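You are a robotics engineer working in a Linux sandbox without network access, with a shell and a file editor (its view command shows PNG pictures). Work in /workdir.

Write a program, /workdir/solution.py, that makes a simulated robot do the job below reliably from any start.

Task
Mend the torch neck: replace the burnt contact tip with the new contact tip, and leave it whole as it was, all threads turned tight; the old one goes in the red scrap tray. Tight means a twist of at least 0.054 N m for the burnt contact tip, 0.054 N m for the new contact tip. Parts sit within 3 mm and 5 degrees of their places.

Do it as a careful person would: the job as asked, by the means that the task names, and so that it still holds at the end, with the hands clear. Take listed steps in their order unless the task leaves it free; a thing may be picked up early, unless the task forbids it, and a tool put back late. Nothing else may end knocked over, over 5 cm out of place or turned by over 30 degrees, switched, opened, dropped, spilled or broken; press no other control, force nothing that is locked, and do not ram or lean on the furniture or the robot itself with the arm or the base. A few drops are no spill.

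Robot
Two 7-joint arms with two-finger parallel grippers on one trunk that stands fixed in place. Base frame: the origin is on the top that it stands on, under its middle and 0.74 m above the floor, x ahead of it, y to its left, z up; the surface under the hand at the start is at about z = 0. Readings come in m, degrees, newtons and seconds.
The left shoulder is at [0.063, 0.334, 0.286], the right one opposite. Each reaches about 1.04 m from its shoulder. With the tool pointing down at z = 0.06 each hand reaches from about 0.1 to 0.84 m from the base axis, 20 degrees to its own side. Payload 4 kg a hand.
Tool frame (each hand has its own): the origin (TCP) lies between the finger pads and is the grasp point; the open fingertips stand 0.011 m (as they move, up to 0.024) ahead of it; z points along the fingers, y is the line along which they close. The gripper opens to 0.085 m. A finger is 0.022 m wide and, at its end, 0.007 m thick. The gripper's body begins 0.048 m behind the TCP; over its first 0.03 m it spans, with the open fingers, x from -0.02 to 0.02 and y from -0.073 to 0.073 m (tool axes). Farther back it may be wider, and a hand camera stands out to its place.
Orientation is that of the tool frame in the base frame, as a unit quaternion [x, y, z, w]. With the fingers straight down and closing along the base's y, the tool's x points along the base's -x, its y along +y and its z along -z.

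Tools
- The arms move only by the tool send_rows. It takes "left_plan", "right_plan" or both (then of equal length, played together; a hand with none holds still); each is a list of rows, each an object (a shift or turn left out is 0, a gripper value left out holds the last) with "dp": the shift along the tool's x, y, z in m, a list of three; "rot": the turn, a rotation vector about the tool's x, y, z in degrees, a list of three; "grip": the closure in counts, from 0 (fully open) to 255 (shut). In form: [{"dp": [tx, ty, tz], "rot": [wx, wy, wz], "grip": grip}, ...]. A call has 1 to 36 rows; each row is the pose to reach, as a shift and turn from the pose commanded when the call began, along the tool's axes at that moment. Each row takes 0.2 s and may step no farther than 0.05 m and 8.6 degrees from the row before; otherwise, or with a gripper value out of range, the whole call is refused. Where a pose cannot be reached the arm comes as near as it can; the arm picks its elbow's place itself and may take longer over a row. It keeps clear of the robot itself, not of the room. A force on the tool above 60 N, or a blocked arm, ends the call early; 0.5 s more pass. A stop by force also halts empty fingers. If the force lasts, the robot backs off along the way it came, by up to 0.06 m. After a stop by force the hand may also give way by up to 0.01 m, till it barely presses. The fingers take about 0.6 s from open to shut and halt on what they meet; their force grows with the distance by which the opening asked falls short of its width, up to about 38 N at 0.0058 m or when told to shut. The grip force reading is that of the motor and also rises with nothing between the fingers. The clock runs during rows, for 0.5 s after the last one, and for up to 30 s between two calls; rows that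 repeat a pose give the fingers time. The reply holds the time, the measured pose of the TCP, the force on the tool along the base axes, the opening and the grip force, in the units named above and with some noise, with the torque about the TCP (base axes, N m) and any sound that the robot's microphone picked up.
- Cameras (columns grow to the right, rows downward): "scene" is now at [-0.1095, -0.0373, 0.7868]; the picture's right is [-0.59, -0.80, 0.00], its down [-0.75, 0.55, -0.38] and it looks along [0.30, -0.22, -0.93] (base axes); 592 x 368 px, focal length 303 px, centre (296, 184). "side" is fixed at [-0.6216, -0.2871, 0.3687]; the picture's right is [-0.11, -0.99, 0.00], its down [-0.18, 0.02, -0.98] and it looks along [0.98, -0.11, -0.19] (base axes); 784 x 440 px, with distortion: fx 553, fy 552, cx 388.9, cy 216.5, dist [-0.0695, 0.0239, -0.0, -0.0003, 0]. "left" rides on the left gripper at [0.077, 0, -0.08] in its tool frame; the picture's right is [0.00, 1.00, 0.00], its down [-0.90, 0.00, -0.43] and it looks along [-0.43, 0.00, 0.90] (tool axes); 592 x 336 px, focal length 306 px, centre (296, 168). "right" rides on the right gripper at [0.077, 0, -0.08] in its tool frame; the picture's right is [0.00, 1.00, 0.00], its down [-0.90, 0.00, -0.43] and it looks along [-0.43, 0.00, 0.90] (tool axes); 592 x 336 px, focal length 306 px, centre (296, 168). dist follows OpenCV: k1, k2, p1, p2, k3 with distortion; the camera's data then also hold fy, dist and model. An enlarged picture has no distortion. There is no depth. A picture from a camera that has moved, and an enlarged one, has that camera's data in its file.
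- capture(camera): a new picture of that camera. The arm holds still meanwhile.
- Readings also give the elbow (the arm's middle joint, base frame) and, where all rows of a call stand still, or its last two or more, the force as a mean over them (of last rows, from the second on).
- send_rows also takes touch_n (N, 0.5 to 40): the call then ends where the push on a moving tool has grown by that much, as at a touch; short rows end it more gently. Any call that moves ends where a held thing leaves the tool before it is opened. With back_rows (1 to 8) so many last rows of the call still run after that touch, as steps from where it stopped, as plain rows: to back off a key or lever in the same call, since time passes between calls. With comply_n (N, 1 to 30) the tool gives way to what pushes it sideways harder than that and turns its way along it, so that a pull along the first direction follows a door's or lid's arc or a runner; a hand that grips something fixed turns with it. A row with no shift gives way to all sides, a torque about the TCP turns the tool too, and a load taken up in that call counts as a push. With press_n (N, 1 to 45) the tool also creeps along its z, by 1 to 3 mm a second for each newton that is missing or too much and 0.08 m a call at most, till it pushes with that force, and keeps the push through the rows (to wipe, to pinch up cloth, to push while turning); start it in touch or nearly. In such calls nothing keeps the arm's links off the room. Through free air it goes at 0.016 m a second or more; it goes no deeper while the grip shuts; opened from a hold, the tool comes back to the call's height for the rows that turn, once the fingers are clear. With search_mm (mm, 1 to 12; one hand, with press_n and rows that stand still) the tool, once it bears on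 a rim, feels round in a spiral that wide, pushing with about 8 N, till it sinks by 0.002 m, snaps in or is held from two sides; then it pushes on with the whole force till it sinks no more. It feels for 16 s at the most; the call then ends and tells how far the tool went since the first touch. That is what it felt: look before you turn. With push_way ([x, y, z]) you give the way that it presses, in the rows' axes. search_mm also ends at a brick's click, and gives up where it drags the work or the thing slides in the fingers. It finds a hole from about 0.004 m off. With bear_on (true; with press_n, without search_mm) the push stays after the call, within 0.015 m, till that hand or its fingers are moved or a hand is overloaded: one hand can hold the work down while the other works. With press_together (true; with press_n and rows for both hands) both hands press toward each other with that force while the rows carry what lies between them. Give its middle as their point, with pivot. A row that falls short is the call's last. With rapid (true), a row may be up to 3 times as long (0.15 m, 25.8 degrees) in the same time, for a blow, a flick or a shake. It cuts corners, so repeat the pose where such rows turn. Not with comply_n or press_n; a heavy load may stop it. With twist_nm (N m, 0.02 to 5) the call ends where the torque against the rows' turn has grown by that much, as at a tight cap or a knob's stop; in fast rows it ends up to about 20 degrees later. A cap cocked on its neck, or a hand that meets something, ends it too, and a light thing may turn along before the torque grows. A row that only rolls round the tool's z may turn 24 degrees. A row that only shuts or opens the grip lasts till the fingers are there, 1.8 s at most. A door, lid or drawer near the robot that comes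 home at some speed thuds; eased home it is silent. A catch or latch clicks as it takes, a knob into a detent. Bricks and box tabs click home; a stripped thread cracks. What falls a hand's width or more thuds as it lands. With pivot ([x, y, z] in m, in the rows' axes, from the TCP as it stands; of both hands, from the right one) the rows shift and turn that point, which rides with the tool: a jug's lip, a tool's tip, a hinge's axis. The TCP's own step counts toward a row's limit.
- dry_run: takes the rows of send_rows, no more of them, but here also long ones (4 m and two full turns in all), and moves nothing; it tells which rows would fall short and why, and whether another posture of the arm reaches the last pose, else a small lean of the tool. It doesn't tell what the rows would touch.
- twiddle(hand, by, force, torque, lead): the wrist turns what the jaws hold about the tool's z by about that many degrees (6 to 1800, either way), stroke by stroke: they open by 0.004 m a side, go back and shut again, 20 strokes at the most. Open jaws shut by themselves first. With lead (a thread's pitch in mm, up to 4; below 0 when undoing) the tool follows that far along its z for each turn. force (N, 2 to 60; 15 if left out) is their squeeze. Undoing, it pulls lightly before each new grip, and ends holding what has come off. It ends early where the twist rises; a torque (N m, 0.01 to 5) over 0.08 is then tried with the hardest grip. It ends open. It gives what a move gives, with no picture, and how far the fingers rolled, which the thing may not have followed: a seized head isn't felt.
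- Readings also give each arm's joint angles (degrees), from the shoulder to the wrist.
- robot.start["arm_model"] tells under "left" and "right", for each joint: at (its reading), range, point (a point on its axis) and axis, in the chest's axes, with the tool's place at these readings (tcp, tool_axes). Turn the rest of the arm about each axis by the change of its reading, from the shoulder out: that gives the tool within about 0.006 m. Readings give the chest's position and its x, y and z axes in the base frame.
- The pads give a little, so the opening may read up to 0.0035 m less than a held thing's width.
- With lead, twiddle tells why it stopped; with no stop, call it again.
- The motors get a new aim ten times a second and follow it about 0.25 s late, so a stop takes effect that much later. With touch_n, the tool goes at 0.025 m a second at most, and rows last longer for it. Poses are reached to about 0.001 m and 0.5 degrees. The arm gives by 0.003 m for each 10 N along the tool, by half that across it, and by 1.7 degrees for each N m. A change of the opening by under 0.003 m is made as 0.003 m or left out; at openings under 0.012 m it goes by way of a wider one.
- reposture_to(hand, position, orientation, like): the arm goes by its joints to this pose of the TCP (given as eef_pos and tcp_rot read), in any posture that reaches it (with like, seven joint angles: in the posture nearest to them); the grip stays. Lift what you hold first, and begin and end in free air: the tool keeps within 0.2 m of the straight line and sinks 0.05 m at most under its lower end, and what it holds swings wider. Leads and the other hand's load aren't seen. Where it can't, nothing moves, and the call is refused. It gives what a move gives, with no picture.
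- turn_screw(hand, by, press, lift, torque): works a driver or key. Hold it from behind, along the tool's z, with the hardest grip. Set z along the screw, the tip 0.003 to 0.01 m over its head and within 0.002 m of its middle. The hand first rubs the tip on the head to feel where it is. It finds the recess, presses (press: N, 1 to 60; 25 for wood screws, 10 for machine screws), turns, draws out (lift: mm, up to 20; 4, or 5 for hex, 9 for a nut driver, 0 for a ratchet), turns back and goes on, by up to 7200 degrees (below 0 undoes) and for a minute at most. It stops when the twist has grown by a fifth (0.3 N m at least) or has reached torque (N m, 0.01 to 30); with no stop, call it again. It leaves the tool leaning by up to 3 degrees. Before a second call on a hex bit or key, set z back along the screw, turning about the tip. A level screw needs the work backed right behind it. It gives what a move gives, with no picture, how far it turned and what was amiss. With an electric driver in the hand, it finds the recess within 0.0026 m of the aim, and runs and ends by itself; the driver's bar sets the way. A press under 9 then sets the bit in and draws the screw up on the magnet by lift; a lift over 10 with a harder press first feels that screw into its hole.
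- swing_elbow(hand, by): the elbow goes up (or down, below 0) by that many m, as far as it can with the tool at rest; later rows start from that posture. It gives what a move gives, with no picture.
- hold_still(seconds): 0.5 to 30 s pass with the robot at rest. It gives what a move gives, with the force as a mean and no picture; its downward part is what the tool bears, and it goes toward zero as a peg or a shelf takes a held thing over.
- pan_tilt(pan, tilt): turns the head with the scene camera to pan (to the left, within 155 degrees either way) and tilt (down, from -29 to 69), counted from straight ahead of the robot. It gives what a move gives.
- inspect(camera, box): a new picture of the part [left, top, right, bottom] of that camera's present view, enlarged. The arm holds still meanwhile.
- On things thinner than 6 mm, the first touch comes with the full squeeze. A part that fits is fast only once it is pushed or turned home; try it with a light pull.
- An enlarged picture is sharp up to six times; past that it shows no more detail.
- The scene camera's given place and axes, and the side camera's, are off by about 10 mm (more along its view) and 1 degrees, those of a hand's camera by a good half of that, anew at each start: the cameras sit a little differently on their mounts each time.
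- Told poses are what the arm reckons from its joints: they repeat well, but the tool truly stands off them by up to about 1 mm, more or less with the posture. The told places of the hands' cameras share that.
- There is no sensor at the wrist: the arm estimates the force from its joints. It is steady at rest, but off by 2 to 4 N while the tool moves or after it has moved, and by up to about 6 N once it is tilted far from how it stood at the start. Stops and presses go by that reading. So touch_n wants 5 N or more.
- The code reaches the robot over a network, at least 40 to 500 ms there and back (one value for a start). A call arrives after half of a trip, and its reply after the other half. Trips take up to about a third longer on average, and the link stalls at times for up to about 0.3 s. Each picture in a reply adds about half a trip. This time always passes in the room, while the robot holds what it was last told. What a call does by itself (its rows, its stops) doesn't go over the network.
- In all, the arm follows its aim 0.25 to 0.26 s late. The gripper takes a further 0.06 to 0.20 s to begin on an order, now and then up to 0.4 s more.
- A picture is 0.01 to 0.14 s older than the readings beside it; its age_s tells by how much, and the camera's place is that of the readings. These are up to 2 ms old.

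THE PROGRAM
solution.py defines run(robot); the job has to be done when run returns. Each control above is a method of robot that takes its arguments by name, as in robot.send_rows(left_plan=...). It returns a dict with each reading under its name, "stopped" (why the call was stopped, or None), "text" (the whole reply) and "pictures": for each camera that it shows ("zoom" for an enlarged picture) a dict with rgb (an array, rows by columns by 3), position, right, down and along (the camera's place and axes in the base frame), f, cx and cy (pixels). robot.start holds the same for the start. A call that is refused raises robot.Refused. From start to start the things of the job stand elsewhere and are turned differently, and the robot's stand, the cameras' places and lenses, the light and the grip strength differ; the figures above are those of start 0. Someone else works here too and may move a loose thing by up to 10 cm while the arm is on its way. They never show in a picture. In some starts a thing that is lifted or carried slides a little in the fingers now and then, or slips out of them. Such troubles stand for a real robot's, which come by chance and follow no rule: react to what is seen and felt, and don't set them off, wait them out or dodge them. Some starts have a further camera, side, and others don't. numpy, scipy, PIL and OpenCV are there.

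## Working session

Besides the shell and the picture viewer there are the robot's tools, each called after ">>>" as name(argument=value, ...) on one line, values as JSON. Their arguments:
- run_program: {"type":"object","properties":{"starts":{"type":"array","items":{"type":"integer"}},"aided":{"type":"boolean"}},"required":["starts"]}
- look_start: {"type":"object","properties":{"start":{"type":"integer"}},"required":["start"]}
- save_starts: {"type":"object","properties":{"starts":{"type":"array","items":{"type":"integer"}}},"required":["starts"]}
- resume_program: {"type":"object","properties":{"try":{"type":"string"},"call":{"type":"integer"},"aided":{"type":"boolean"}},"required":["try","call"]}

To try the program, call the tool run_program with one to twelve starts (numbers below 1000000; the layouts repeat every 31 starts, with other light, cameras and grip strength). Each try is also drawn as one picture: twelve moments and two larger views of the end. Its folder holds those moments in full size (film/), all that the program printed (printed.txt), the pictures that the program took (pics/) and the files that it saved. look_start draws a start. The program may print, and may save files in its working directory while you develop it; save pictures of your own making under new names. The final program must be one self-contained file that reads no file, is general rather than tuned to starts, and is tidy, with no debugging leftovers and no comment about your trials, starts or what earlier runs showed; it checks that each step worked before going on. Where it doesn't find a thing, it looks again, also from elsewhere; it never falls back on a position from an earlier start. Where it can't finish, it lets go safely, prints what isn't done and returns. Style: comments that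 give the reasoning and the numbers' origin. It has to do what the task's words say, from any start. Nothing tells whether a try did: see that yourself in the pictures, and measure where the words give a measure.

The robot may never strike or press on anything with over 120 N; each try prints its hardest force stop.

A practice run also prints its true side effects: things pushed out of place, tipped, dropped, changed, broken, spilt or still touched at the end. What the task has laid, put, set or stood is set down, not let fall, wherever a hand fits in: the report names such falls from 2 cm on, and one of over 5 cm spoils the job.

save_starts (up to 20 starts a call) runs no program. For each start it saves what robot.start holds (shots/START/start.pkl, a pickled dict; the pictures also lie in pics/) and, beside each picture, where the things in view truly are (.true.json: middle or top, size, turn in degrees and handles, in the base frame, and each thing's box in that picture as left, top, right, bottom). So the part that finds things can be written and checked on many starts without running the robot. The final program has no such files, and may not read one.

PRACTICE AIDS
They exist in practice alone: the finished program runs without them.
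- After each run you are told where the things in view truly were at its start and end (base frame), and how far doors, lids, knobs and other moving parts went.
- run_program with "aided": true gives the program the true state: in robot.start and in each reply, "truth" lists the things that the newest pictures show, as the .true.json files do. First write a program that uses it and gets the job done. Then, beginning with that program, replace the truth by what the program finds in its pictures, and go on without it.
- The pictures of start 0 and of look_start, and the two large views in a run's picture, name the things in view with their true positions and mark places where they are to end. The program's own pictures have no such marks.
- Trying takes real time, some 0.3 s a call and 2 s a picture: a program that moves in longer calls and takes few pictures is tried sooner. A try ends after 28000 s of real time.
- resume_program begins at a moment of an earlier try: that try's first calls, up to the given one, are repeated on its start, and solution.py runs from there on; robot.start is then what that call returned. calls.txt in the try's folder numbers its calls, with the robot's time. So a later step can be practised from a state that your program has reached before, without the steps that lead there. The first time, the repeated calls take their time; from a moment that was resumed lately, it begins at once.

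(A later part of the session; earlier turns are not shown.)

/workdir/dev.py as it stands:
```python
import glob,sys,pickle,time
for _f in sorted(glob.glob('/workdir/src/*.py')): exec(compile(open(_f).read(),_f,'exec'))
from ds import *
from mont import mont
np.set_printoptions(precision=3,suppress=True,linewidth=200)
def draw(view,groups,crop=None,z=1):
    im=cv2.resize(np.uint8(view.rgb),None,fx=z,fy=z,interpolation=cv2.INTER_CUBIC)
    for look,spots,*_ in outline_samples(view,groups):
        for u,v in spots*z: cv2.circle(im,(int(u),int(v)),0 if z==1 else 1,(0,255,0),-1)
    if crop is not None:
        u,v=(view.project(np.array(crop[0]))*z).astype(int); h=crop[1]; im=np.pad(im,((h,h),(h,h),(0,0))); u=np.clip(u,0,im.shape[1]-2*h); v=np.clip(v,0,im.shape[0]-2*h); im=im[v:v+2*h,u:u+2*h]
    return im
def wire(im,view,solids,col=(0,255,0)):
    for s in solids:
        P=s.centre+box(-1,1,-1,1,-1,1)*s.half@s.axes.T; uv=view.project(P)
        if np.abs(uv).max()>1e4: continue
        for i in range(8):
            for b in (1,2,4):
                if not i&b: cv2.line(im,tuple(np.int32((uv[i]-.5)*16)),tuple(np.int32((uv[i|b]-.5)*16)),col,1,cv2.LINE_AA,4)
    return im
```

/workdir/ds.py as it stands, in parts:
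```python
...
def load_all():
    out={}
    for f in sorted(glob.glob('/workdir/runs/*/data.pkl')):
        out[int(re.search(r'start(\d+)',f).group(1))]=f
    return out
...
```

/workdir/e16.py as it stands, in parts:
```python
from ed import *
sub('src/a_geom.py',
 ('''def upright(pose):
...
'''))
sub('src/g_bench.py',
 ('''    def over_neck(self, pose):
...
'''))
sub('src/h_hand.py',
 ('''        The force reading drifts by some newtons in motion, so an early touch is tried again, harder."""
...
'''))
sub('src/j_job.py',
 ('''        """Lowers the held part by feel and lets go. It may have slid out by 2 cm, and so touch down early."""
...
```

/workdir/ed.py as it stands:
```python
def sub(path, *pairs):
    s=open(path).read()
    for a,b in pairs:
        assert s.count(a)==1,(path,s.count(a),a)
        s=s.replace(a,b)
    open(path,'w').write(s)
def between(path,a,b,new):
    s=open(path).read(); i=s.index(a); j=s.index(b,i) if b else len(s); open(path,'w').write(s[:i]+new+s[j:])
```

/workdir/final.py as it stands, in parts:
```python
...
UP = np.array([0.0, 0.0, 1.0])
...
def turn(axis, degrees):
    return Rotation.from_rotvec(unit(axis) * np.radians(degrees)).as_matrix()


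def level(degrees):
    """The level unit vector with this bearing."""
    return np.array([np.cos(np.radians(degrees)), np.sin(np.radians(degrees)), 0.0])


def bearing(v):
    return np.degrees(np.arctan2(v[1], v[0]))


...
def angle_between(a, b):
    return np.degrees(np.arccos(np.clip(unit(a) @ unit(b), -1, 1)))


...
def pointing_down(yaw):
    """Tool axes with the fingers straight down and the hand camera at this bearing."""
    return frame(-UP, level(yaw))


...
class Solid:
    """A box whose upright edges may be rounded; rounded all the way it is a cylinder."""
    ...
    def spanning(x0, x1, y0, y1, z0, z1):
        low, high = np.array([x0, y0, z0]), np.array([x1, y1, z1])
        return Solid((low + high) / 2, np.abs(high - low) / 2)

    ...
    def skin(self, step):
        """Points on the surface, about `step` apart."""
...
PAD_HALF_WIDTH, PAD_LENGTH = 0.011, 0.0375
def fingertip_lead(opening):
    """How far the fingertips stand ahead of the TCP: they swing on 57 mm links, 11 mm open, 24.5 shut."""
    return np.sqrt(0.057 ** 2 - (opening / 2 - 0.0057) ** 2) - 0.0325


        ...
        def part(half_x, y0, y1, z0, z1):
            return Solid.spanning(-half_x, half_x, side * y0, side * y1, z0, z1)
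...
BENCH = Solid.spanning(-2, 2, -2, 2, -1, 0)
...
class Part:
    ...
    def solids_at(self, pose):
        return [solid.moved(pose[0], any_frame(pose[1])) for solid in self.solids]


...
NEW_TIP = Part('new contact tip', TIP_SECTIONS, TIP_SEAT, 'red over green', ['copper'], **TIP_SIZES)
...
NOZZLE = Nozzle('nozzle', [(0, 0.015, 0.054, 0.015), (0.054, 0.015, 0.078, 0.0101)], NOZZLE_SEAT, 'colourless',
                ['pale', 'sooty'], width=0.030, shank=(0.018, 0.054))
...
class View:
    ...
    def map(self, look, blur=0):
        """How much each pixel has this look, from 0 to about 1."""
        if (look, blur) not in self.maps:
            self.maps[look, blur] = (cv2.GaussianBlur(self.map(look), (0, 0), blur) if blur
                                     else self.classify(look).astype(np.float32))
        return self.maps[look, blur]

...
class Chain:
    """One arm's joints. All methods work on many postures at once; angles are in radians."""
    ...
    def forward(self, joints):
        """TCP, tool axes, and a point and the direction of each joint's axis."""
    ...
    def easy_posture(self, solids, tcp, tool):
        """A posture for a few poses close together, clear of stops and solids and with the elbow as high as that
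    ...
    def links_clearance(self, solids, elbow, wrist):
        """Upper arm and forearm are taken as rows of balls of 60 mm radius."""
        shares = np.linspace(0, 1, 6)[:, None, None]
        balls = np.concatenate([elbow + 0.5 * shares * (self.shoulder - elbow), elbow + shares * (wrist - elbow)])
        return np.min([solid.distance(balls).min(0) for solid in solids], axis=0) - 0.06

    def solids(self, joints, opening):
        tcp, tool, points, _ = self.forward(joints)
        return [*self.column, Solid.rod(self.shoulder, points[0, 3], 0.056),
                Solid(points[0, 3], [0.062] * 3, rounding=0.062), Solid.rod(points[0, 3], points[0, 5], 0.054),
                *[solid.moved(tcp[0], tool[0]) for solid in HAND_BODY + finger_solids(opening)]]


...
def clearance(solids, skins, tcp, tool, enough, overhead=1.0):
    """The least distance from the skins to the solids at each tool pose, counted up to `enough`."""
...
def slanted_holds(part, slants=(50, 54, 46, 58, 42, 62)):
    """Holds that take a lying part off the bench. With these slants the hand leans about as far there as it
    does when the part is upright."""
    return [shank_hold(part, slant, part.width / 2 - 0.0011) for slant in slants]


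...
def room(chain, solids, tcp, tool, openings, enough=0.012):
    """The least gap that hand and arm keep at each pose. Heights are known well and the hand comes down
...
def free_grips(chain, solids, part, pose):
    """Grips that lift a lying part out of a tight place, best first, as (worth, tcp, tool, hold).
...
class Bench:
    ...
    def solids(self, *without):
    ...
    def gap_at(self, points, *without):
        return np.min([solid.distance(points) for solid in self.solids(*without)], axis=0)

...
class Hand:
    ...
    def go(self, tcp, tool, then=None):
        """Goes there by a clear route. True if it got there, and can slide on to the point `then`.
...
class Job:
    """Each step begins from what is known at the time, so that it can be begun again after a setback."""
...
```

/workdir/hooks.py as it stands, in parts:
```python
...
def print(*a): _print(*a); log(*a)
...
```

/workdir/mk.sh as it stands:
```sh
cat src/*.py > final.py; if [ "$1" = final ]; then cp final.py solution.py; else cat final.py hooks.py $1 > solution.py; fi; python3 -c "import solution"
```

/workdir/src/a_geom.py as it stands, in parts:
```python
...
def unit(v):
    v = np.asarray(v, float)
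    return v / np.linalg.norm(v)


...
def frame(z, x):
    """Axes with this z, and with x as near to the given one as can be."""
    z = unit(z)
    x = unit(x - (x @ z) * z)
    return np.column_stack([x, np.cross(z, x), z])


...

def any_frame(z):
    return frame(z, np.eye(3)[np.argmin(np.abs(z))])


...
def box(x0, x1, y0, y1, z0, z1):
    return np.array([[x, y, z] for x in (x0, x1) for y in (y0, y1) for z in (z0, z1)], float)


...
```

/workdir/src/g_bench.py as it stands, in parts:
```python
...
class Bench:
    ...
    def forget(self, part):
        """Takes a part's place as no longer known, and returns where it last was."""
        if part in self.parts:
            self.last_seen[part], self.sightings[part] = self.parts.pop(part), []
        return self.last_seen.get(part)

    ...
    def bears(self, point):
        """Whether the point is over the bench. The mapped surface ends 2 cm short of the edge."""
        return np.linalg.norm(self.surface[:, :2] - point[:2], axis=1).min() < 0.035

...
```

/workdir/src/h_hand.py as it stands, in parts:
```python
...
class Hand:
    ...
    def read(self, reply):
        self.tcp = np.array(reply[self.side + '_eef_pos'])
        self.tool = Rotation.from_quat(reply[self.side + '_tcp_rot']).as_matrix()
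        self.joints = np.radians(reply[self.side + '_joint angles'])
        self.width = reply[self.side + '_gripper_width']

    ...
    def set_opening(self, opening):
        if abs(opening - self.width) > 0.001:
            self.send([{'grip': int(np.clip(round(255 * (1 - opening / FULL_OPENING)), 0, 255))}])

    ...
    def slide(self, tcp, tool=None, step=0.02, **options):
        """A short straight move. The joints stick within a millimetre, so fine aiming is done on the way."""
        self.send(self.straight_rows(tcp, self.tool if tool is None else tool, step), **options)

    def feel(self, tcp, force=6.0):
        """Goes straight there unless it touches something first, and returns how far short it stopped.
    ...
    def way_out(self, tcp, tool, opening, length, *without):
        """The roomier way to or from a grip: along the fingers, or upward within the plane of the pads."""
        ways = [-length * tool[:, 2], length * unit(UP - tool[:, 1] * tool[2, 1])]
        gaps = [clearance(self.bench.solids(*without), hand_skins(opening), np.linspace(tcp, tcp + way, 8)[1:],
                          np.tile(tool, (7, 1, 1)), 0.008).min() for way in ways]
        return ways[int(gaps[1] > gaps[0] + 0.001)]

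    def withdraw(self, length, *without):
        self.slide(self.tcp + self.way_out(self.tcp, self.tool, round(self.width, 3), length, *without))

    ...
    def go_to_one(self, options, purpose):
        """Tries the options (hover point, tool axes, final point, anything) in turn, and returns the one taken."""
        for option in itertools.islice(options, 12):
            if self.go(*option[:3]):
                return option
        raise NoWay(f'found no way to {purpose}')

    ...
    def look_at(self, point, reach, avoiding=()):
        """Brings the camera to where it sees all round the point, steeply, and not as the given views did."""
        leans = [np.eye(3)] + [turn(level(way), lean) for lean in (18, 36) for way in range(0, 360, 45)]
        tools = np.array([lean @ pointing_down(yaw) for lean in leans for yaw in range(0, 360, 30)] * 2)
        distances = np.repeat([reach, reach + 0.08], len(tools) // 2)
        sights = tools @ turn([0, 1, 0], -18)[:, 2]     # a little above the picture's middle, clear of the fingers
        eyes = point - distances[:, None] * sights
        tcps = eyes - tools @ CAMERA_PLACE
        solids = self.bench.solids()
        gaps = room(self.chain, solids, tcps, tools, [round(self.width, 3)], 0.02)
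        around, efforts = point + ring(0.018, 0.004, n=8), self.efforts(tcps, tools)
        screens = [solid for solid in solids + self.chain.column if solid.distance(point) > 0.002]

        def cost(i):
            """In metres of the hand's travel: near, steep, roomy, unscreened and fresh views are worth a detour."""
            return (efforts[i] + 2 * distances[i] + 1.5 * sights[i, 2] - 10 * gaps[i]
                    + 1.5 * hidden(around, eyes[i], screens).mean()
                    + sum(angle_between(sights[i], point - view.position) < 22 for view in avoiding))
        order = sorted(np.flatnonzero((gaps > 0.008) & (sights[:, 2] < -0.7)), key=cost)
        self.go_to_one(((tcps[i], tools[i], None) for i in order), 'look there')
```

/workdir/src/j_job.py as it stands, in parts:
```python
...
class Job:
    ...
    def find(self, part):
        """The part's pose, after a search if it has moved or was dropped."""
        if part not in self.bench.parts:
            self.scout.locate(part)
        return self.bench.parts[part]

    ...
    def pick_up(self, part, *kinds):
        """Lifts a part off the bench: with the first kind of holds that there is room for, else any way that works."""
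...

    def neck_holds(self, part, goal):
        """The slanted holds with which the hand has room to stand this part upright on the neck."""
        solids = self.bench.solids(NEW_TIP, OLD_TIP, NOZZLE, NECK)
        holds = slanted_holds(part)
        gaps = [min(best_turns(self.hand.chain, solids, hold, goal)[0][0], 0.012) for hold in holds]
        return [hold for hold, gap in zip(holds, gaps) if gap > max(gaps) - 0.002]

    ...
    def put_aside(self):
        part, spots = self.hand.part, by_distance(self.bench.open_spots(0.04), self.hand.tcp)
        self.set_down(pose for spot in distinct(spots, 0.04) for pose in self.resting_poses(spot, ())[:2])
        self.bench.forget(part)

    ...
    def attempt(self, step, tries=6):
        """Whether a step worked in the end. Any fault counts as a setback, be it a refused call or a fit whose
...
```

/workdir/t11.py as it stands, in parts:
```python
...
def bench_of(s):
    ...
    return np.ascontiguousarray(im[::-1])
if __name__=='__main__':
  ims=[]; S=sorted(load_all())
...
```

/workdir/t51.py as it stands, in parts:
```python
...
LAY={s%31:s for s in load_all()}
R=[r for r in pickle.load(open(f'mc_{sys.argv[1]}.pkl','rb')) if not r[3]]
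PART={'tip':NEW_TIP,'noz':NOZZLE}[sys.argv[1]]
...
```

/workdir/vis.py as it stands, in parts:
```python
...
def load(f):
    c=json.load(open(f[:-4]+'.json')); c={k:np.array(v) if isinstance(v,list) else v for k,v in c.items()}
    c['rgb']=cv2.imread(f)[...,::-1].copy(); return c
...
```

View /workdir/o.png

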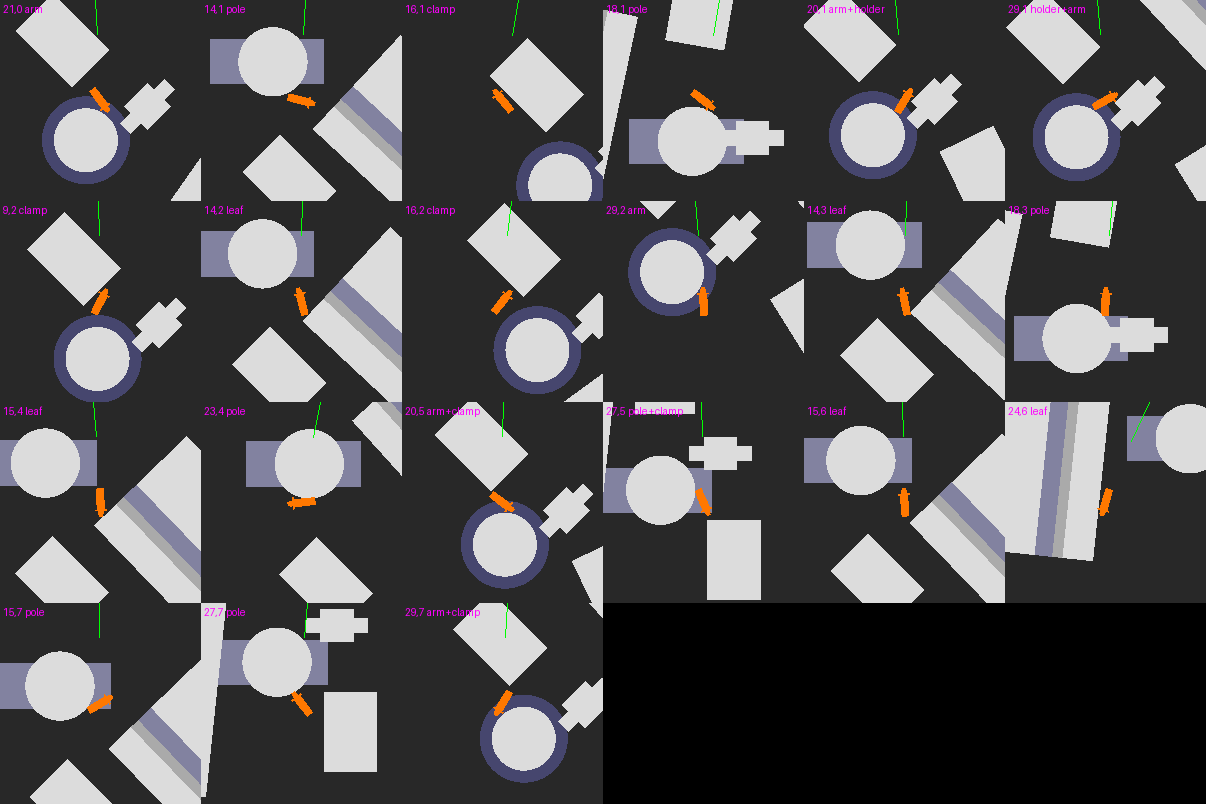

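```bash
cd /workdir && export OMP_NUM_THREADS=1 OPENBLAS_NUM_THREADS=1; cat > t52.py <<'E'
from t11 import *
from multiprocessing import Pool
LAY={s%31:s for s in load_all()}
R=[r for r in pickle.load(open(f'mc_{sys.argv[1]}.pkl','rb')) if not r[3]]
PART={'tip':NEW_TIP,'noz':NOZZLE}[sys.argv[1]]
def one(r):
    L,k,near,ok,txt,pose=r
    K,b=bench_of(LAY[L]); S=[BENCH]+b.solids(PART)
    G=free_grips(K,S,PART,pose)
    post=[K.easy_posture(S,tcp[None],tool[None]) is not None for w,tcp,tool,h in G]
    gaps=[room(K,S,tcp[None],tool[None],(h.opening,h.width))[0] for w,tcp,tool,h in G]
    # shut fingertips on top of the shank
    leans=[np.eye(3)]+[turn(level(w),l) for l in (10,20,30,40,50,60) for w in range(0,360,20)]
    tools=np.array([l@pointing_down(y) for l in leans for y in range(0,360,15)])
    ends=Solid.spanning(-.011,.011,-.007,.007,fingertip_lead(0),fingertip_lead(0)).skin(.02)
    best=[]
    for along in (-.008,0.002,.012):
        top=pose[0]+along*pose[1]+PART.width/2*UP
        low=ends@tools.transpose(0,2,1)
        w=np.exp(-(low[...,2]-low[...,2].min(1,keepdims=True))/.002); c=(low*w[...,None]).sum(1)/w.sum(1)[:,None]; c[:,2]=low[...,2].min(1)
        tcps=top-c; g=room(K,S,tcps,tools,[0.],.012)
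        for i in np.argsort(-g)[:6]:
            if K.easy_posture(S,tcps[i][None],tools[i][None]) is not None: best.append((round(g[i]*1e3,1),round(angle_between(-tools[i][:,2],UP)))); break
    return f'{L},{k} {near}: grips {len(G)} {[round(g*1e3,1) for g in gaps]} post {sum(post)} | press {[(float(a),b) for a,b in best]}'
if __name__=='__main__':
    with Pool(2) as p: print('\n'.join(p.map(one,R)).replace('np.float64',''))
E
time python3 t52.py tip
```

```text
21,0 arm: grips 0 [] post 0 | press [(2.5, 50), (7.1, 50), (12.0, 60)]
14,1 pole: grips 0 [] post 0 | press [(-0.2, 30), (-0.4, 30), (-5.0, 10)]
16,1 clamp: grips 1 [(0.9)] post 1 | press [(12.0, 10), (12.0, 10), (8.7, 10)]
18,1 pole: grips 0 [] post 0 | press [(-3.6, 60), (0.2, 50), (5.0, 50)]
20,1 arm+holder: grips 0 [] post 0 | press [(9.6, 60), (8.0, 60), (1.9, 50)]
29,1 holder+arm: grips 0 [] post 0 | press [(10.2, 50), (9.7, 50), (0.9, 50)]
9,2 clamp: grips 0 [] post 0 | press [(12.0, 40), (12.0, 50), (12.0, 50)]
14,2 leaf: grips 0 [] post 0 | press [(1.8, 30), (-1.0, 20), (0.7, 20)]
16,2 clamp: grips 2 [(2.3), (1.5)] post 2 | press [(9.3, 50), (6.7, 50), (5.0, 20)]
29,2 arm: grips 0 [] post 0 | press [(-2.3, 50), (4.6, 50), (11.8, 50)]
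14,3 leaf: grips 0 [] post 0 | press [(2.9, 20), (5.0, 20), (5.9, 20)]
18,3 pole: grips 0 [] post 0 | press [(12.0, 60), (4.4, 60), (-2.6, 60)]
15,4 leaf: grips 0 [] post 0 | press [(-1.4, 20), (-0.4, 20), (-1.3, 30)]
23,4 pole: grips 0 [] post 0 | press [(-3.0, 50), (-4.1, 50), (-5.0, 10)]
20,5 arm+clamp: grips 0 [] post 0 | press [(0.7, 60), (3.9, 60), (10.5, 50)]
27,5 pole+clamp: grips 0 [] post 0 | press [(7.8, 60), (1.4, 60), (-2.1, 60)]
15,6 leaf: grips 0 [] post 0 | press [(3.2, 30), (1.7, 20), (3.4, 20)]
24,6 leaf: grips 2 [(3.8), (0.9)] post 2 | press [(12.0, 60), (10.6, 60), (8.9, 40)]
15,7 pole: grips 0 [] post 0 | press [(-5.0, 40), (-4.6, 30), (-5.0, 20)]
27,7 pole: grips 6 [(5.9), (5.9), (4.7), (4.9), (2.1), (1.0)] post 6 | press [(-3.2, 50), (3.5, 20), (12.0, 20)]
29,7 arm+clamp: grips 0 [] post 0 | press [(-3.2, 50), (-0.6, 50), (2.5, 40)]
real	0m16.328s
user	0m27.565s
sys	0m0.799s
```

```bash
cd /workdir && export OMP_NUM_THREADS=1 OPENBLAS_NUM_THREADS=1; cat > t53.py <<'E'
import sys; sys.argv=['t50.py','tip','1']
from t50 import *
G=Hand.go.__globals__
pr=G['plan_route']
def spy(chain,solids,skins,trail,goal,keep,rng):
    r=pr(chain,solids,skins,trail,goal,keep,rng)
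    tcp,tool,pts,_=chain.forward(goal)
    print('   route',r is not None,'goal gap',round(clearance(solids+chain.column,skins,tcp,tool,.025)[0]*1e3,1),'links',round(chain.links_clearance(solids,pts[:,3],pts[:,5])[0]*1e3,1),tcp[0].round(3),'lean',round(angle_between(-tool[0][:,2],UP)),file=sys.stderr)
    return r
G['plan_route']=spy
ep=Chain.easy_posture
def ep2(self,*a):
    r=ep(self,*a)
    if r is None: print('   no posture',file=sys.stderr)
    return r
Chain.easy_posture=ep2
at=Job.attempt; Job.attempt=lambda s,st,t=1: at(s,st,1)
for a in [(16,1),(16,2),(24,6),(27,7)]:
    print(a,file=sys.stderr); print(one(a)[:4],file=sys.stderr)
E
time python3 t53.py 2>&1 | cut -c1-120; head -12 t3.py
```

```text
(16, 1)
   route True goal gap 14.4 links 55.9 [ 0.025 -0.18   0.25 ] lean 0
   route True goal gap 12.6 links 28.4 [-0.011 -0.203  0.205] lean 0
   route True goal gap 14.1 links 19.1 [-0.013 -0.195  0.118] lean 0
(16, 1, 'clamp', False)
(16, 2)
   route True goal gap 14.4 links 55.9 [ 0.025 -0.18   0.25 ] lean 0
   route True goal gap 20.2 links 19.6 [ 0.012 -0.21   0.12 ] lean 18
   route True goal gap 23.7 links 31.2 [ 0.016 -0.204  0.186] lean 18
   route False goal gap 2.0 links 42.8 [ 0.023 -0.249  0.069] lean 23
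   route False goal gap 1.4 links 38.2 [ 0.024 -0.248  0.069] lean 22
(16, 2, 'clamp', False)
(24, 6)
   route True goal gap 25.0 links 111.6 [ 0.11  -0.055  0.25 ] lean 0
   route True goal gap 9.6 links 19.1 [-0.08  -0.091  0.12 ] lean 18
   route True goal gap 21.6 links 40.9 [-0.065 -0.104  0.183] lean 18
(24, 6, 'leaf', False)
(27, 7)
   route True goal gap 25.0 links 111.7 [ 0.11  -0.105  0.25 ] lean 0
   route True goal gap 21.8 links 28.3 [ 0.032 -0.109  0.12 ] lean 18
   route True goal gap 8.7 links 40.1 [ 0.024 -0.089  0.115] lean 18
(27, 7, 'pole', False)
from dev import *
def hviews(d,idx,err=None):
    tint=bench_tint(d['log'][4]['cam']); out=[]
    for i in idx:
        e=d['log'][i]; v=View(e['cam'],tint); v.position=e['p']+v.axes@CAMERA_AXES.T@CAMERA_PLACE
        R=v.axes@CAMERA_AXES.T; v.screens=[s.moved(e['p'],R).grown(0.004) for s in finger_solids(e['w'])]
        out.append(v if err is None else v.remounted(err))
    return out
def clampg(pose,d):
    P=lambda ps:[place(p,pose) for p in ps]
    return [('black',P([box(-d[0],d[0],-d[1],d[1],0,d[2])])),
            ('bright',P([ring(d[6],d[5],a*d[3],b*d[4],16) for a in(-1,1) for b in(-1,1)])),
real	0m24.498s
user	0m23.801s
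sys	0m0.700s
```

```bash
cd /workdir && export OMP_NUM_THREADS=1 OPENBLAS_NUM_THREADS=1; time timeout 540 python3 t50.py noz 5
```

```text
150 fail 5 {'clamp': '1/59', 'open': '0/49', 'pole': '1/13', 'leaf': '0/8', 'arm': '2/7', 'holder': '0/6', 'clamp+arm': '1/2', 'holder+clamp': '0/2', 'clamp+pole': '0/1', 'holder+leaf': '0/1', 'leaf+pole': '0/1', 'arm+clamp': '0/1'}
[(29, 0, 'pole'), (3, 1, 'clamp+arm'), (16, 2, 'arm'), (0, 3, 'arm'), (3, 4, 'clamp')]
real	2m48.264s
user	5m26.173s
sys	0m2.474s
```

```bash
cd /workdir && export OMP_NUM_THREADS=1 OPENBLAS_NUM_THREADS=1; cat > t54.py <<'E'
from t11 import *
from multiprocessing import Pool
LAY={s%31:s for s in load_all()}
R=[r for r in pickle.load(open(f'mc_{sys.argv[1]}.pkl','rb')) if not r[3]]
PART={'tip':NEW_TIP,'noz':NOZZLE}[sys.argv[1]]; FULL=sys.argv[2]=='full'; DEV=[int(x) for x in sys.argv[3].split(',')]
def one(r):
    L,k,near,ok,txt,pose=r
    K,b=bench_of(LAY[L]); S=[BENCH]+b.solids(PART); t0=time.time()
    if FULL:
        leans=[np.eye(3)]+[turn(level(w),l) for l in (10,20,30,40,50,60) for w in range(0,360,20)]
        tools=np.array([l@pointing_down(y) for l in leans for y in range(0,360,15)])
    else:
        tools=np.array([pointing_down(y)@turn(level(w),l) for y in range(0,360,10) for w in range(0,360,90) for l in (5,15,25,35,45,55,65)])
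    ends=Solid.spanning(-.011,.011,-.007,.007,fingertip_lead(0),fingertip_lead(0)).skin(.02)
    low=ends@tools.transpose(0,2,1)
    w=np.exp(-(low[...,2]-low[...,2].min(1,keepdims=True))/.002); c=(low*w[...,None]).sum(1)/w.sum(1)[:,None]; c[:,2]=low[...,2].min(1)
    tops=[pose[0]+a*pose[1]+r*UP for lo,hi,r in PART.cylinders if 2*r>=PART.width-.001 for a in np.arange(lo+.0015,hi,.009)]
    tcps=np.vstack([t-c for t in tops]); tools=np.tile(tools,(len(tops),1,1))
    g=room(K,S,tcps,tools,[0.],.012); keep=g>.002; tcps,tools,g=tcps[keep],tools[keep],g[keep]
    body=np.vstack([q.skin(.003) for q in PART.solids_at(pose)]); g0=b.gap_at(body,PART).min(); out=[]
    for way in (0,180):
      for dev in DEV:
        d=level(bearing(pose[1])+way+dev); gg=g.copy()
        for n in (.01,.02,.03,.04,.05,.06):
            if b.gap_at(body+n*d,PART).min()<min(g0,0)-.0005 or not len(gg): break
            gg=np.minimum(gg,room(K,S,tcps+n*d,tools,[0.],.012))
            if gg.max()<.002: break
            if n in(.02,.04,.06):
                op=min(b.gap_at(pose[0]+n*d+h*UP,PART)-r for h,r in((0,.0),(.05,.02),(.1,.04),(.2,.06)))
                out.append((op,n,way+dev,gg.max(),np.argmax(gg)))
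    out.sort(reverse=True); res=[]
    for op,n,a,gg,i in out[:3]:
        G=free_grips(K,S,PART,(pose[0]+n*level(bearing(pose[1])+a),pose[1]))
        res.append(f'op{op*1e3:.0f} n{n*1e3:.0f} a{a} g{gg*1e3:.0f} lean{angle_between(-tools[i][:,2],UP):.0f} grips{len(G)}')
    return f'{L},{k} {near}: {len(g)} {time.time()-t0:.0f}s '+' | '.join(res)
if __name__=='__main__':
    with Pool(2) as p: print('\n'.join(p.map(one,R)))
E
python3 t54.py tip edge 0,25,-25; echo; python3 t54.py tip full 0,25,-25 | cut -c1-70
```

```text
21,0 arm: 47 3s op-45 n20 a-25 g9 lean45 grips7 | op-49 n20 a0 g9 lean45 grips5 | op-57 n20 a25 g7 lean45 grips1
14,1 pole: 0 0s 
16,1 clamp: 104 4s op37 n60 a205 g2 lean15 grips12 | op26 n40 a205 g3 lean15 grips12 | op21 n60 a180 g3 lean15 grips12
18,1 pole: 2 3s op8 n40 a-25 g3 lean65 grips2 | op-1 n40 a0 g2 lean65 grips0 | op-7 n20 a-25 g3 lean65 grips0
20,1 arm+holder: 265 4s op4 n60 a180 g12 lean45 grips11 | op-2 n60 a205 g12 lean45 grips12 | op-16 n40 a180 g12 lean45 grips8
29,1 holder+arm: 183 4s op4 n60 a205 g12 lean45 grips12 | op-16 n40 a205 g12 lean35 grips7 | op-36 n20 a205 g12 lean35 grips0
9,2 clamp: 246 4s op7 n60 a155 g12 lean35 grips12 | op-10 n40 a155 g12 lean55 grips9 | op-26 n20 a155 g12 lean55 grips3
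14,2 leaf: 0 0s 
16,2 clamp: 11 0s 
29,2 arm: 13 2s op-11 n60 a0 g6 lean45 grips3 | op-23 n40 a25 g2 lean45 grips7 | op-24 n60 a-25 g4 lean45 grips0
14,3 leaf: 6 0s 
18,3 pole: 91 4s op27 n60 a155 g12 lean55 grips12 | op22 n60 a205 g9 lean65 grips4 | op18 n60 a180 g7 lean65 grips4
15,4 leaf: 0 0s 
23,4 pole: 0 0s 
20,5 arm+clamp: 13 1s op-55 n20 a25 g6 lean45 grips0
27,5 pole+clamp: 23 1s op-44 n20 a-25 g7 lean65 grips0
15,6 leaf: 0 0s 
24,6 leaf: 107 3s op24 n60 a205 g12 lean65 grips9 | op19 n40 a205 g12 lean65 grips9 | op15 n20 a205 g12 lean65 grips4
15,7 pole: 0 0s 
27,7 pole: 5 0s 
29,7 arm+clamp: 1 1s op-60 n20 a-25 g3 lean45 grips0

21,0 arm: 163 4s op-45 n20 a-25 g11 lean50 grips7 | op-49 n20 a0 g11 l
14,1 pole: 0 0s 
16,1 clamp: 153 4s op26 n40 a205 g5 lean10 grips12 | op19 n20 a205 g12
18,1 pole: 3 3s op25 n60 a-25 g3 lean60 grips7 | op8 n40 a-25 g3 lean6
20,1 arm+holder: 974 5s op4 n60 a180 g12 lean30 grips11 | op-2 n60 a20
29,1 holder+arm: 624 4s op4 n60 a205 g12 lean30 grips12 | op-16 n40 a2
9,2 clamp: 762 4s op7 n60 a155 g12 lean20 grips12 | op-10 n40 a155 g12
14,2 leaf: 0 0s 
16,2 clamp: 28 3s op-10 n60 a-25 g2 lean20 grips8 | op-22 n40 a-25 g2 
29,2 arm: 11 3s op-3 n60 a25 g6 lean50 grips5 | op-11 n60 a0 g5 lean50
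14,3 leaf: 26 4s op14 n20 a-25 g5 lean20 grips7 | op7 n20 a0 g5 lean20
18,3 pole: 166 4s op27 n60 a155 g12 lean50 grips12 | op22 n60 a205 g10
15,4 leaf: 0 0s 
23,4 pole: 0 0s 
20,5 arm+clamp: 44 2s op-43 n40 a25 g5 lean50 grips0 | op-55 n20 a25 g
27,5 pole+clamp: 80 2s op-44 n20 a-25 g6 lean60 grips0
15,6 leaf: 4 0s 
24,6 leaf: 331 3s op24 n60 a205 g12 lean60 grips9 | op19 n40 a205 g12 
15,7 pole: 0 1s 
27,7 pole: 27 3s op4 n20 a0 g4 lean20 grips5 | op3 n20 a-25 g8 lean20 
29,7 arm+clamp: 0 0s 
```

```bash
cd /workdir && cat x3.py | head -50; echo ----; cat x3a.py; echo ----; cat x2.py; echo ---; sed -n 80,140p hooks.py; cp -r src src_bak63
```

```text
# ---- dev only: practise recovery by dropping one part again and again
def drill(job, part, count, rng):
    bench, hand, scout = job.bench, job.hand, job.scout
    for k in range(count):
        lifted = hand.tcp
        for _ in range(30):
            top = TIP_SEAT + .042 + .016 + .039 if part is NOZZLE else .15
            r = abs(rng.normal(0, .05)); p = bench.clamp * [1, 1, 0] + r * level(rng.uniform(0, 360)) + UP * rng.uniform(top - min(r, .06), top)
            if np.linalg.norm(bench.surface[:, :2] - p[:2], axis=1).min() > .01: continue
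            axes = frame(UP, level(rng.uniform(0, 360))) if hand.hold.slant < 66 else hand.tool @ hand.hold.tool.T
            try:
                if hand.go(*hand.hold.at(p, axes)): break
            except Setback: print('natural slip'); break
        else: print('no place'); return True
        job.robot.send_rows(left_plan=[{'grip': int(255 * (1 - (hand.width + .008) / .085))}])
        t0, n0 = _spy.t, _spy.n
        try: hand.moved(job.robot.send_rows(left_plan=[{'grip': 255}])); hand.rest()
        except Setback: pass
        if hand.part: print('still held'); continue
        log('DROP', part.name, p.round(3)); _spy.truth.pop(_TRUE[part.name], None)
        def again():
            if bench.over_neck(job.find(part)): job.take_upright(part); hand.slide(hand.tcp + .09 * UP)
            else: job.pick_up(part)
            T = _spy.truth.get(_TRUE[part.name], {}); again.seen = T
        job.back_off()
        _take = job.take
        seen = []
        def take(*a): seen.append(_spy.truth.get(_TRUE[part.name], {})); return _take(*a)
        job.take = take
        ok = job.attempt(again, 2); job.take = _take
        T = seen[0] if seen else _spy.truth.get(_TRUE[part.name], {})
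        print('DRILL', part.name[:3], 'ok ' if ok else 'FAIL', 'at', n0, f'{_spy.t - t0:.0f}s', T.get('centre'), T.get('tilt'), f'slant {hand.hold.slant:.0f}')
        if not ok: return False
    return True
def do(self):
    rng = np.random.default_rng(int(abs(sum(self.robot.start['pictures']['scene']['position'])) * 1e7))
    for s in (self.scout.survey, self.scout.calibrate, self.get_ready): self.attempt(s)
    hand = self.hand
    if DRILL == 'nozzle':
        self.take_upright(NOZZLE); hand.slide(hand.tcp + 0.012 * UP, step=0.004); hand.slide(hand.tcp + .092 * UP)
        drill(self, NOZZLE, 5, rng)
    else:
        self.attempt(self.take_off_nozzle); self.unscrew(OLD_TIP)
        drill(self, OLD_TIP, 5, rng)
Job.do = do
----
DRILL='tip'
----

# ---- dev only: let things fall at random moments
_swing = Hand.swing; _plan = {}
def swing(self, joints, tcp, tool):
    if not _plan:
        rng = _plan['rng'] = np.random.default_rng(int(abs(sum(self.robot.start['pictures']['scene']['position'])) * 1e7))
        _plan.update({NOZZLE: int(rng.choice([0, 1, 2, 3, 4, 5])), OLD_TIP: int(rng.choice([0, 0, 1, 2, 9])), NEW_TIP: int(rng.choice([0, 1, 2, 3, 4, 5]))})
    if self.part:
        _plan[self.part] -= 1
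        if _plan[self.part] == -1:
            share = _plan['rng'].uniform(0.1, 0.9); q = self.joints + share * (joints - self.joints); p, R, _, _ = self.chain.forward(q)
            _swing(self, q, p[0], R[0]); where = self.part_pose()[0]; print('DROP', self.part.name, where.round(3))
            self.robot.send_rows(left_plan=[{'grip': int(255 * (1 - (self.width + .008) / .085))}]); self.moved(self.robot.send_rows(left_plan=[{'grip': 255}]))
    return _swing(self, joints, tcp, tool)
Hand.swing = swing
---
    _views.append(dict(n=_spy.n, picture={k: (cv2.imencode('.png', x)[1] if k == 'rgb' else x) for k, x in picture.items()}, tcp=self.tcp, width=self.width, error=self.camera_error, tint=self.tint, truth=dict(_spy.truth)))
    return v
Hand.view = _v
_run = run
def run(robot):
    global _spy
    _spy = _Spy(robot)
    try: _run(_spy)
    except Exception: print(_tb.format_exc()[-700:])
    _pk.dump(_views, open('views.pkl', 'wb'))
    print('END', _spy.t, 's', _spy.n, 'calls', _spy.refused, 'refused; cpu', round(_time.process_time()), '|', *_notes)
```

```bash
cd /workdir && export OMP_NUM_THREADS=1 OPENBLAS_NUM_THREADS=1; python3 - <<'E'
from ed import sub
sub('src/a_geom.py',("def any_frame(z):",'''def leaning_tools(leans, way_step, yaw_step=30):
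    """Tool axes that point straight down or lean by these degrees: every way, and turned every way."""
    leans = [np.eye(3)] + [turn(level(way), lean) for lean in leans for way in range(0, 360, way_step)]
    return np.array([lean @ pointing_down(yaw) for lean in leans for yaw in range(0, 360, yaw_step)])


def any_frame(z):'''))
sub('src/h_hand.py',('''        leans = [np.eye(3)] + [turn(level(way), lean) for lean in (18, 36) for way in range(0, 360, 45)]
        tools = np.array([lean @ pointing_down(yaw) for lean in leans for yaw in range(0, 360, 30)] * 2)
''','''        tools = np.tile(leaning_tools((18, 36), 45), (2, 1, 1))
'''))
sub('src/j_job.py',('''        hand = self.hand
        leans = [np.eye(3)] + [turn(level(way), lean) for lean in leans for way in range(0, 360, 30)]
        tools = np.array([lean @ pointing_down(yaw) for lean in leans for yaw in range(0, 360, 30)])
''','''        hand, tools = self.hand, leaning_tools(leans, 30)
'''),
('''    def neck_holds(self, part, goal):''','''    def drag_out(self, part):
        """Draws a part that lies where no grip fits out into the open, under the shut fingertips."""
        bench, hand = self.bench, self.hand
        middle, axis = bench.parts[part]
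        hand.set_opening(0)
        options = ((tcp + hand.way_out(tcp, tool, 0, 0.04, part), tool, tcp, shift)
                   for tcp, tool, shift in drags(hand.chain, bench, part))
        hover, tool, tcp, shift = hand.go_to_one(options, f'grip the {part.name}')
        hand.slide(tcp + 0.15 * (hover - tcp), tool, step=0.005)
        hand.feel(tcp - 0.002 * UP, 5)
        hand.slide(hand.tcp - 0.002 * UP)   # the arm gives, so this presses with 7 to 13 N
        hand.slide(hand.tcp + shift, step=0.003, touch_n=25)
        hand.withdraw(0.04, part)
        bench.parts[part] = middle + shift, axis
        bench.forget(part)

    def neck_holds(self, part, goal):'''))
s=open('src/g_bench.py').read().rstrip('\n')
s+='''


def drags(chain, bench, part):
    """Ways to draw a lying part out of a corner under the shut fingertips, best first, as (tcp, tool, shift).

    They keep within 25 degrees of its axis, since sideways it would roll out from under them."""
    (middle, axis), solids = bench.parts[part], [BENCH] + bench.solids(part)
    tools = leaning_tools(range(10, 61, 10), 20, 15)
    # The fingertips bear with their lowest corner, or with the middle of an edge that is level to within 2 mm.
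    corners = box(-PAD_HALF_WIDTH, PAD_HALF_WIDTH, -0.007, 0.007, *[fingertip_lead(0)] * 2) @ tools.transpose(0, 2, 1)
    lowest = corners[..., 2:].min(1, keepdims=True)
    weights = np.exp((lowest - corners[..., 2:]) / 0.002)
    bearings = (corners * weights).sum(1) / weights.sum(1) * [1, 1, 0] + lowest[:, 0] * UP
    tops = [middle + along * axis + radius * UP for low, high, radius in part.cylinders if radius > 0.45 * part.width
            for along in np.arange(low + 0.0015, high, 0.009)]
    tcps, tools = np.vstack([top - bearings for top in tops]), np.tile(tools, (len(tops), 1, 1))
    body, heights = np.vstack([solid.skin(0.003) for solid in part.solids_at((middle, axis))]), np.array([0, 0.05, 0.1, 0.2])
    at_start, found = room(chain, solids, tcps, tools, [0]), []
    for way in bearing(axis) + np.array([0, 25, -25, 180, 155, 205]):
        gaps = at_start.copy()
        for length in np.arange(0.01, 0.061, 0.01):
            shift, alive = length * level(way), gaps > 0.002
            if not alive.any() or bench.gap_at(body + shift, part).min() < min(bench.gap_at(body, part).min(), 0) - 0.0005:
                break
            gaps[alive] = np.minimum(gaps[alive], room(chain, solids, tcps[alive] + shift, tools[alive], [0]))
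            # Over the place where it ends, the hand wants a funnel of free air that widens by 3 cm in 10.
            air = (bench.gap_at(middle + shift + np.outer(heights, UP), part) - 0.3 * heights).min()
            found += [(air + 3 * gaps[i], i, shift) for i in np.argsort(-gaps)[:3] if gaps[i] > 0.002 and length > 0.015]
    return [(tcps[i], tools[i], shift) for _, i, shift in sorted(found, key=lambda drag: -drag[0])]


'''
open('src/g_bench.py','w').write(s)
E
tail -c 200 src_bak63/g_bench.py | cat -A | tail -4; head -3 src/h_hand.py
cat > x7.py <<'E'

# ---- dev only: drag the new tip about in the open
_drags = drags
def do(self):
    rng = np.random.default_rng(int(abs(sum(self.robot.start['pictures']['scene']['position'])) * 1e7))
    for s in (self.scout.survey, self.scout.calibrate, self.get_ready): self.attempt(s)
    bench, hand = self.bench, self.hand
    self.attempt(lambda: (self.pick_up(NEW_TIP, slanted_holds(NEW_TIP)), self.put_aside()))
    G = globals(); _lt = G['leaning_tools']
    for k in range(7):
        self.find(NEW_TIP); pose = bench.parts[NEW_TIP]; used = []
        lean = rng.choice([20, 30, 40, 50, 60])
        def few(*a):
            T = _lt(*a); T = T[np.abs(np.degrees(np.arccos(-T[:, 2, 2].clip(-1, 1))) - lean) < 1]; return T[rng.permutation(len(T))[:60]]
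        def spy(*a):
            G['leaning_tools'] = few
            try: D = _drags(*a)
            finally: G['leaning_tools'] = _lt
            D = [d for d in D if bench.bears(pose[0] + 2.5 * d[2]) and np.linalg.norm(d[2]) > .035 and np.linalg.norm(pose[0] + d[2] - bench.clamp * [1, 1, 0]) < .25]
            for i in rng.permutation(len(D)): used[:] = D[i]; yield D[i]
        G['drags'] = spy
        try: self.drag_out(NEW_TIP)
        except Setback as e: print(e); continue
        self.find(NEW_TIP); after = bench.parts[NEW_TIP]; tcp, tool, shift = used; moved = after[0] - pose[0]
        A = frame(pose[1], UP); tipp = tcp + fingertip_lead(0) * tool[:, 2] - pose[0]
        print('DRAG lean', lean, 'tool in part', (A.T @ tool[:, 2]).round(1), 'y', (A.T @ tool[:, 1]).round(1), 'at', round(tipp @ pose[1] * 1e3), 'way', round((bearing(shift) - bearing(pose[1])) % 360), 'want', round(np.linalg.norm(shift) * 1e3), 'got', round(moved @ unit(shift) * 1e3), 'side', round(moved @ np.cross(UP, unit(shift)) * 1e3), 'turn', round((bearing(after[1]) - bearing(pose[1]) + 180) % 360 - 180))
Job.do = do
E
sh mk.sh x7.py
```

```text
        strike(pose)$
        rolled = np.array([turn(UP, by) @ frames[i] for by in (0, -10, 10)])$
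        if chain.easy_posture(solids, *hold.at(pose[0], rolled)) is not None:$
            yield pose$


# ---------------------------------------------------------------- the working hand
```

>>> run_program(starts=[41,45], aided=true)

```text
start 41: the program ran to its end; ended at 269 s after 140 calls; force stops 0; side effects: none; picture: runs/064_start41/film.png
truly, at the start (base frame, m): new contact tip middle [0.198, 0.055, 0.008], turned 43.0 degrees; torch nozzle middle [0.16, -0.105, 0.103], turned 90.0 degrees; scrap top [0.158, 0.216, 0.004], turned 85.0 degrees; red scrap tray middle [0.158, 0.216, 0.013], turned 85.0 degrees
truly, at the end (base frame, m): new contact tip middle [0.239, 0.108, 0.008], turned 176.0 degrees; torch nozzle middle [0.16, -0.105, 0.103], turned 90.0 degrees; scrap top [0.158, 0.216, 0.004], turned 85.0 degrees; red scrap tray middle [0.158, 0.216, 0.013], turned 85.0 degrees; clamp bar middle [0.09, -0.56, 0.007], turned 88.0 degrees; star knob middle [0.09, -0.485, 0.016], turned 90.0 degrees; leaflet middle [-0.239, -0.855, 0.133], turned 90.0 degrees
DRAG lean 40 tool in part [-0.8 -0.5 -0.3] y [ 0.4 -0.9  0.3] at -21 way 0 want 40 got 40 side 0 turn 0
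DRAG lean 50 tool in part [-0.6 -0.6  0.6] y [-0.6 -0.2 -0.8] at -11 way 155 want 60 got 2 side -5 turn 7
DRAG lean 20 tool in part [-0.9 -0.1  0.4] y [-0.2  1.  -0. ] at -3 way 205 want 50 got 2 side 5 turn -4
DRAG lean 40 tool in part [-0.8 -0.6 -0.1] y [-0.5  0.5  0.7] at -10 way 155 want 60 got 3 side -5 turn 4
DRAG lean 20 tool in part [-0.9 -0.   0.4] y [-0.4  0.6 -0.7] at -4 way 180 want 40 got -1 side 0 turn 3
DRAG lean 50 tool in part [-0.6 -0.8  0.2] y [ 0.5 -0.2  0.8] at -13 way 155 want 40 got -1 side -3 turn 21
DRAG lean 50 tool in part [-0.7 -0.8 -0.1] y [-0.5  0.5 -0.7] at -17 way 155 want 60 got 2 side -6 turn 7
END 268.6 s 140 calls 0 refused; cpu 22 | leaf [11.  6.] 1.9 tray [-1. -3.] holder [-1. -0.]

start 45: the program ran to its end; ended at 421 s after 207 calls; force stops 0; side effects: none; picture: runs/064_start45/film.png
truly, at the start (base frame, m): new contact tip middle [0.052, -0.108, 0.008], turned -165.0 degrees; torch nozzle middle [0.025, -0.18, 0.103], turned -45.0 degrees; scrap top [0.181, -0.388, 0.004], turned -54.0 degrees; leaflet middle [0.278, -0.175, 0.133], turned -43.0 degrees
truly, at the end (base frame, m): new contact tip middle [0.107, -0.231, 0.008], turned 49.0 degrees; torch nozzle middle [0.025, -0.18, 0.103], turned -45.0 degrees; scrap top [0.181, -0.388, 0.004], turned -54.0 degrees; leaflet middle [0.279, -0.174, 0.133], turned -43.0 degrees; red scrap tray middle [0.181, -0.388, 0.013], turned -54.0 degrees
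![50] stopped (left hand): the held thing left the tool; the commanded pose is now the measured one
Setback: the new contact tip slipped out of the fingers
![73] stopped (left hand): the held thing left the tool; the commanded pose is now the measured one
Setback: the new contact tip slipped out of the fingers
![97] stopped (left hand): the held thing left the tool; the commanded pose is now the measured one
Setback: the new contact tip slipped out of the fingers
Setback: found no way to grip the new contact tip
Setback: found no way to put down the new contact tip
![162] heard: thud stopped (left hand): the held thing left the tool; the commanded pose is now the measured one
Setback: the new contact tip slipped out of the fingers
found no way to grip the new contact tip
found no way to grip the new contact tip
found no way to grip the new contact tip
found no way to grip the new contact tip
found no way to grip the new contact tip
DRAG lean 30 tool in part [-0.9  0.5 -0. ] y [-0.4 -0.8 -0.4] at -17 way 155 want 40 got 25 side -15 turn 64
DRAG lean 20 tool in part [-1.   0.2 -0.2] y [0.1 0.9 0.4] at -19 way 155 want 40 got 27 side -13 turn 44
END 420.4 s 207 calls 0 refused; cpu 157 | leaf [-3.  0.] -0.8 tray [ 4. -6.] holder [0. 0.]
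```

```bash
cd /workdir && mv src src_drag && cp -r src_bak63 src && sh mk.sh final && cmp solution.py final_052.py && echo restored
```

```text
restored
```

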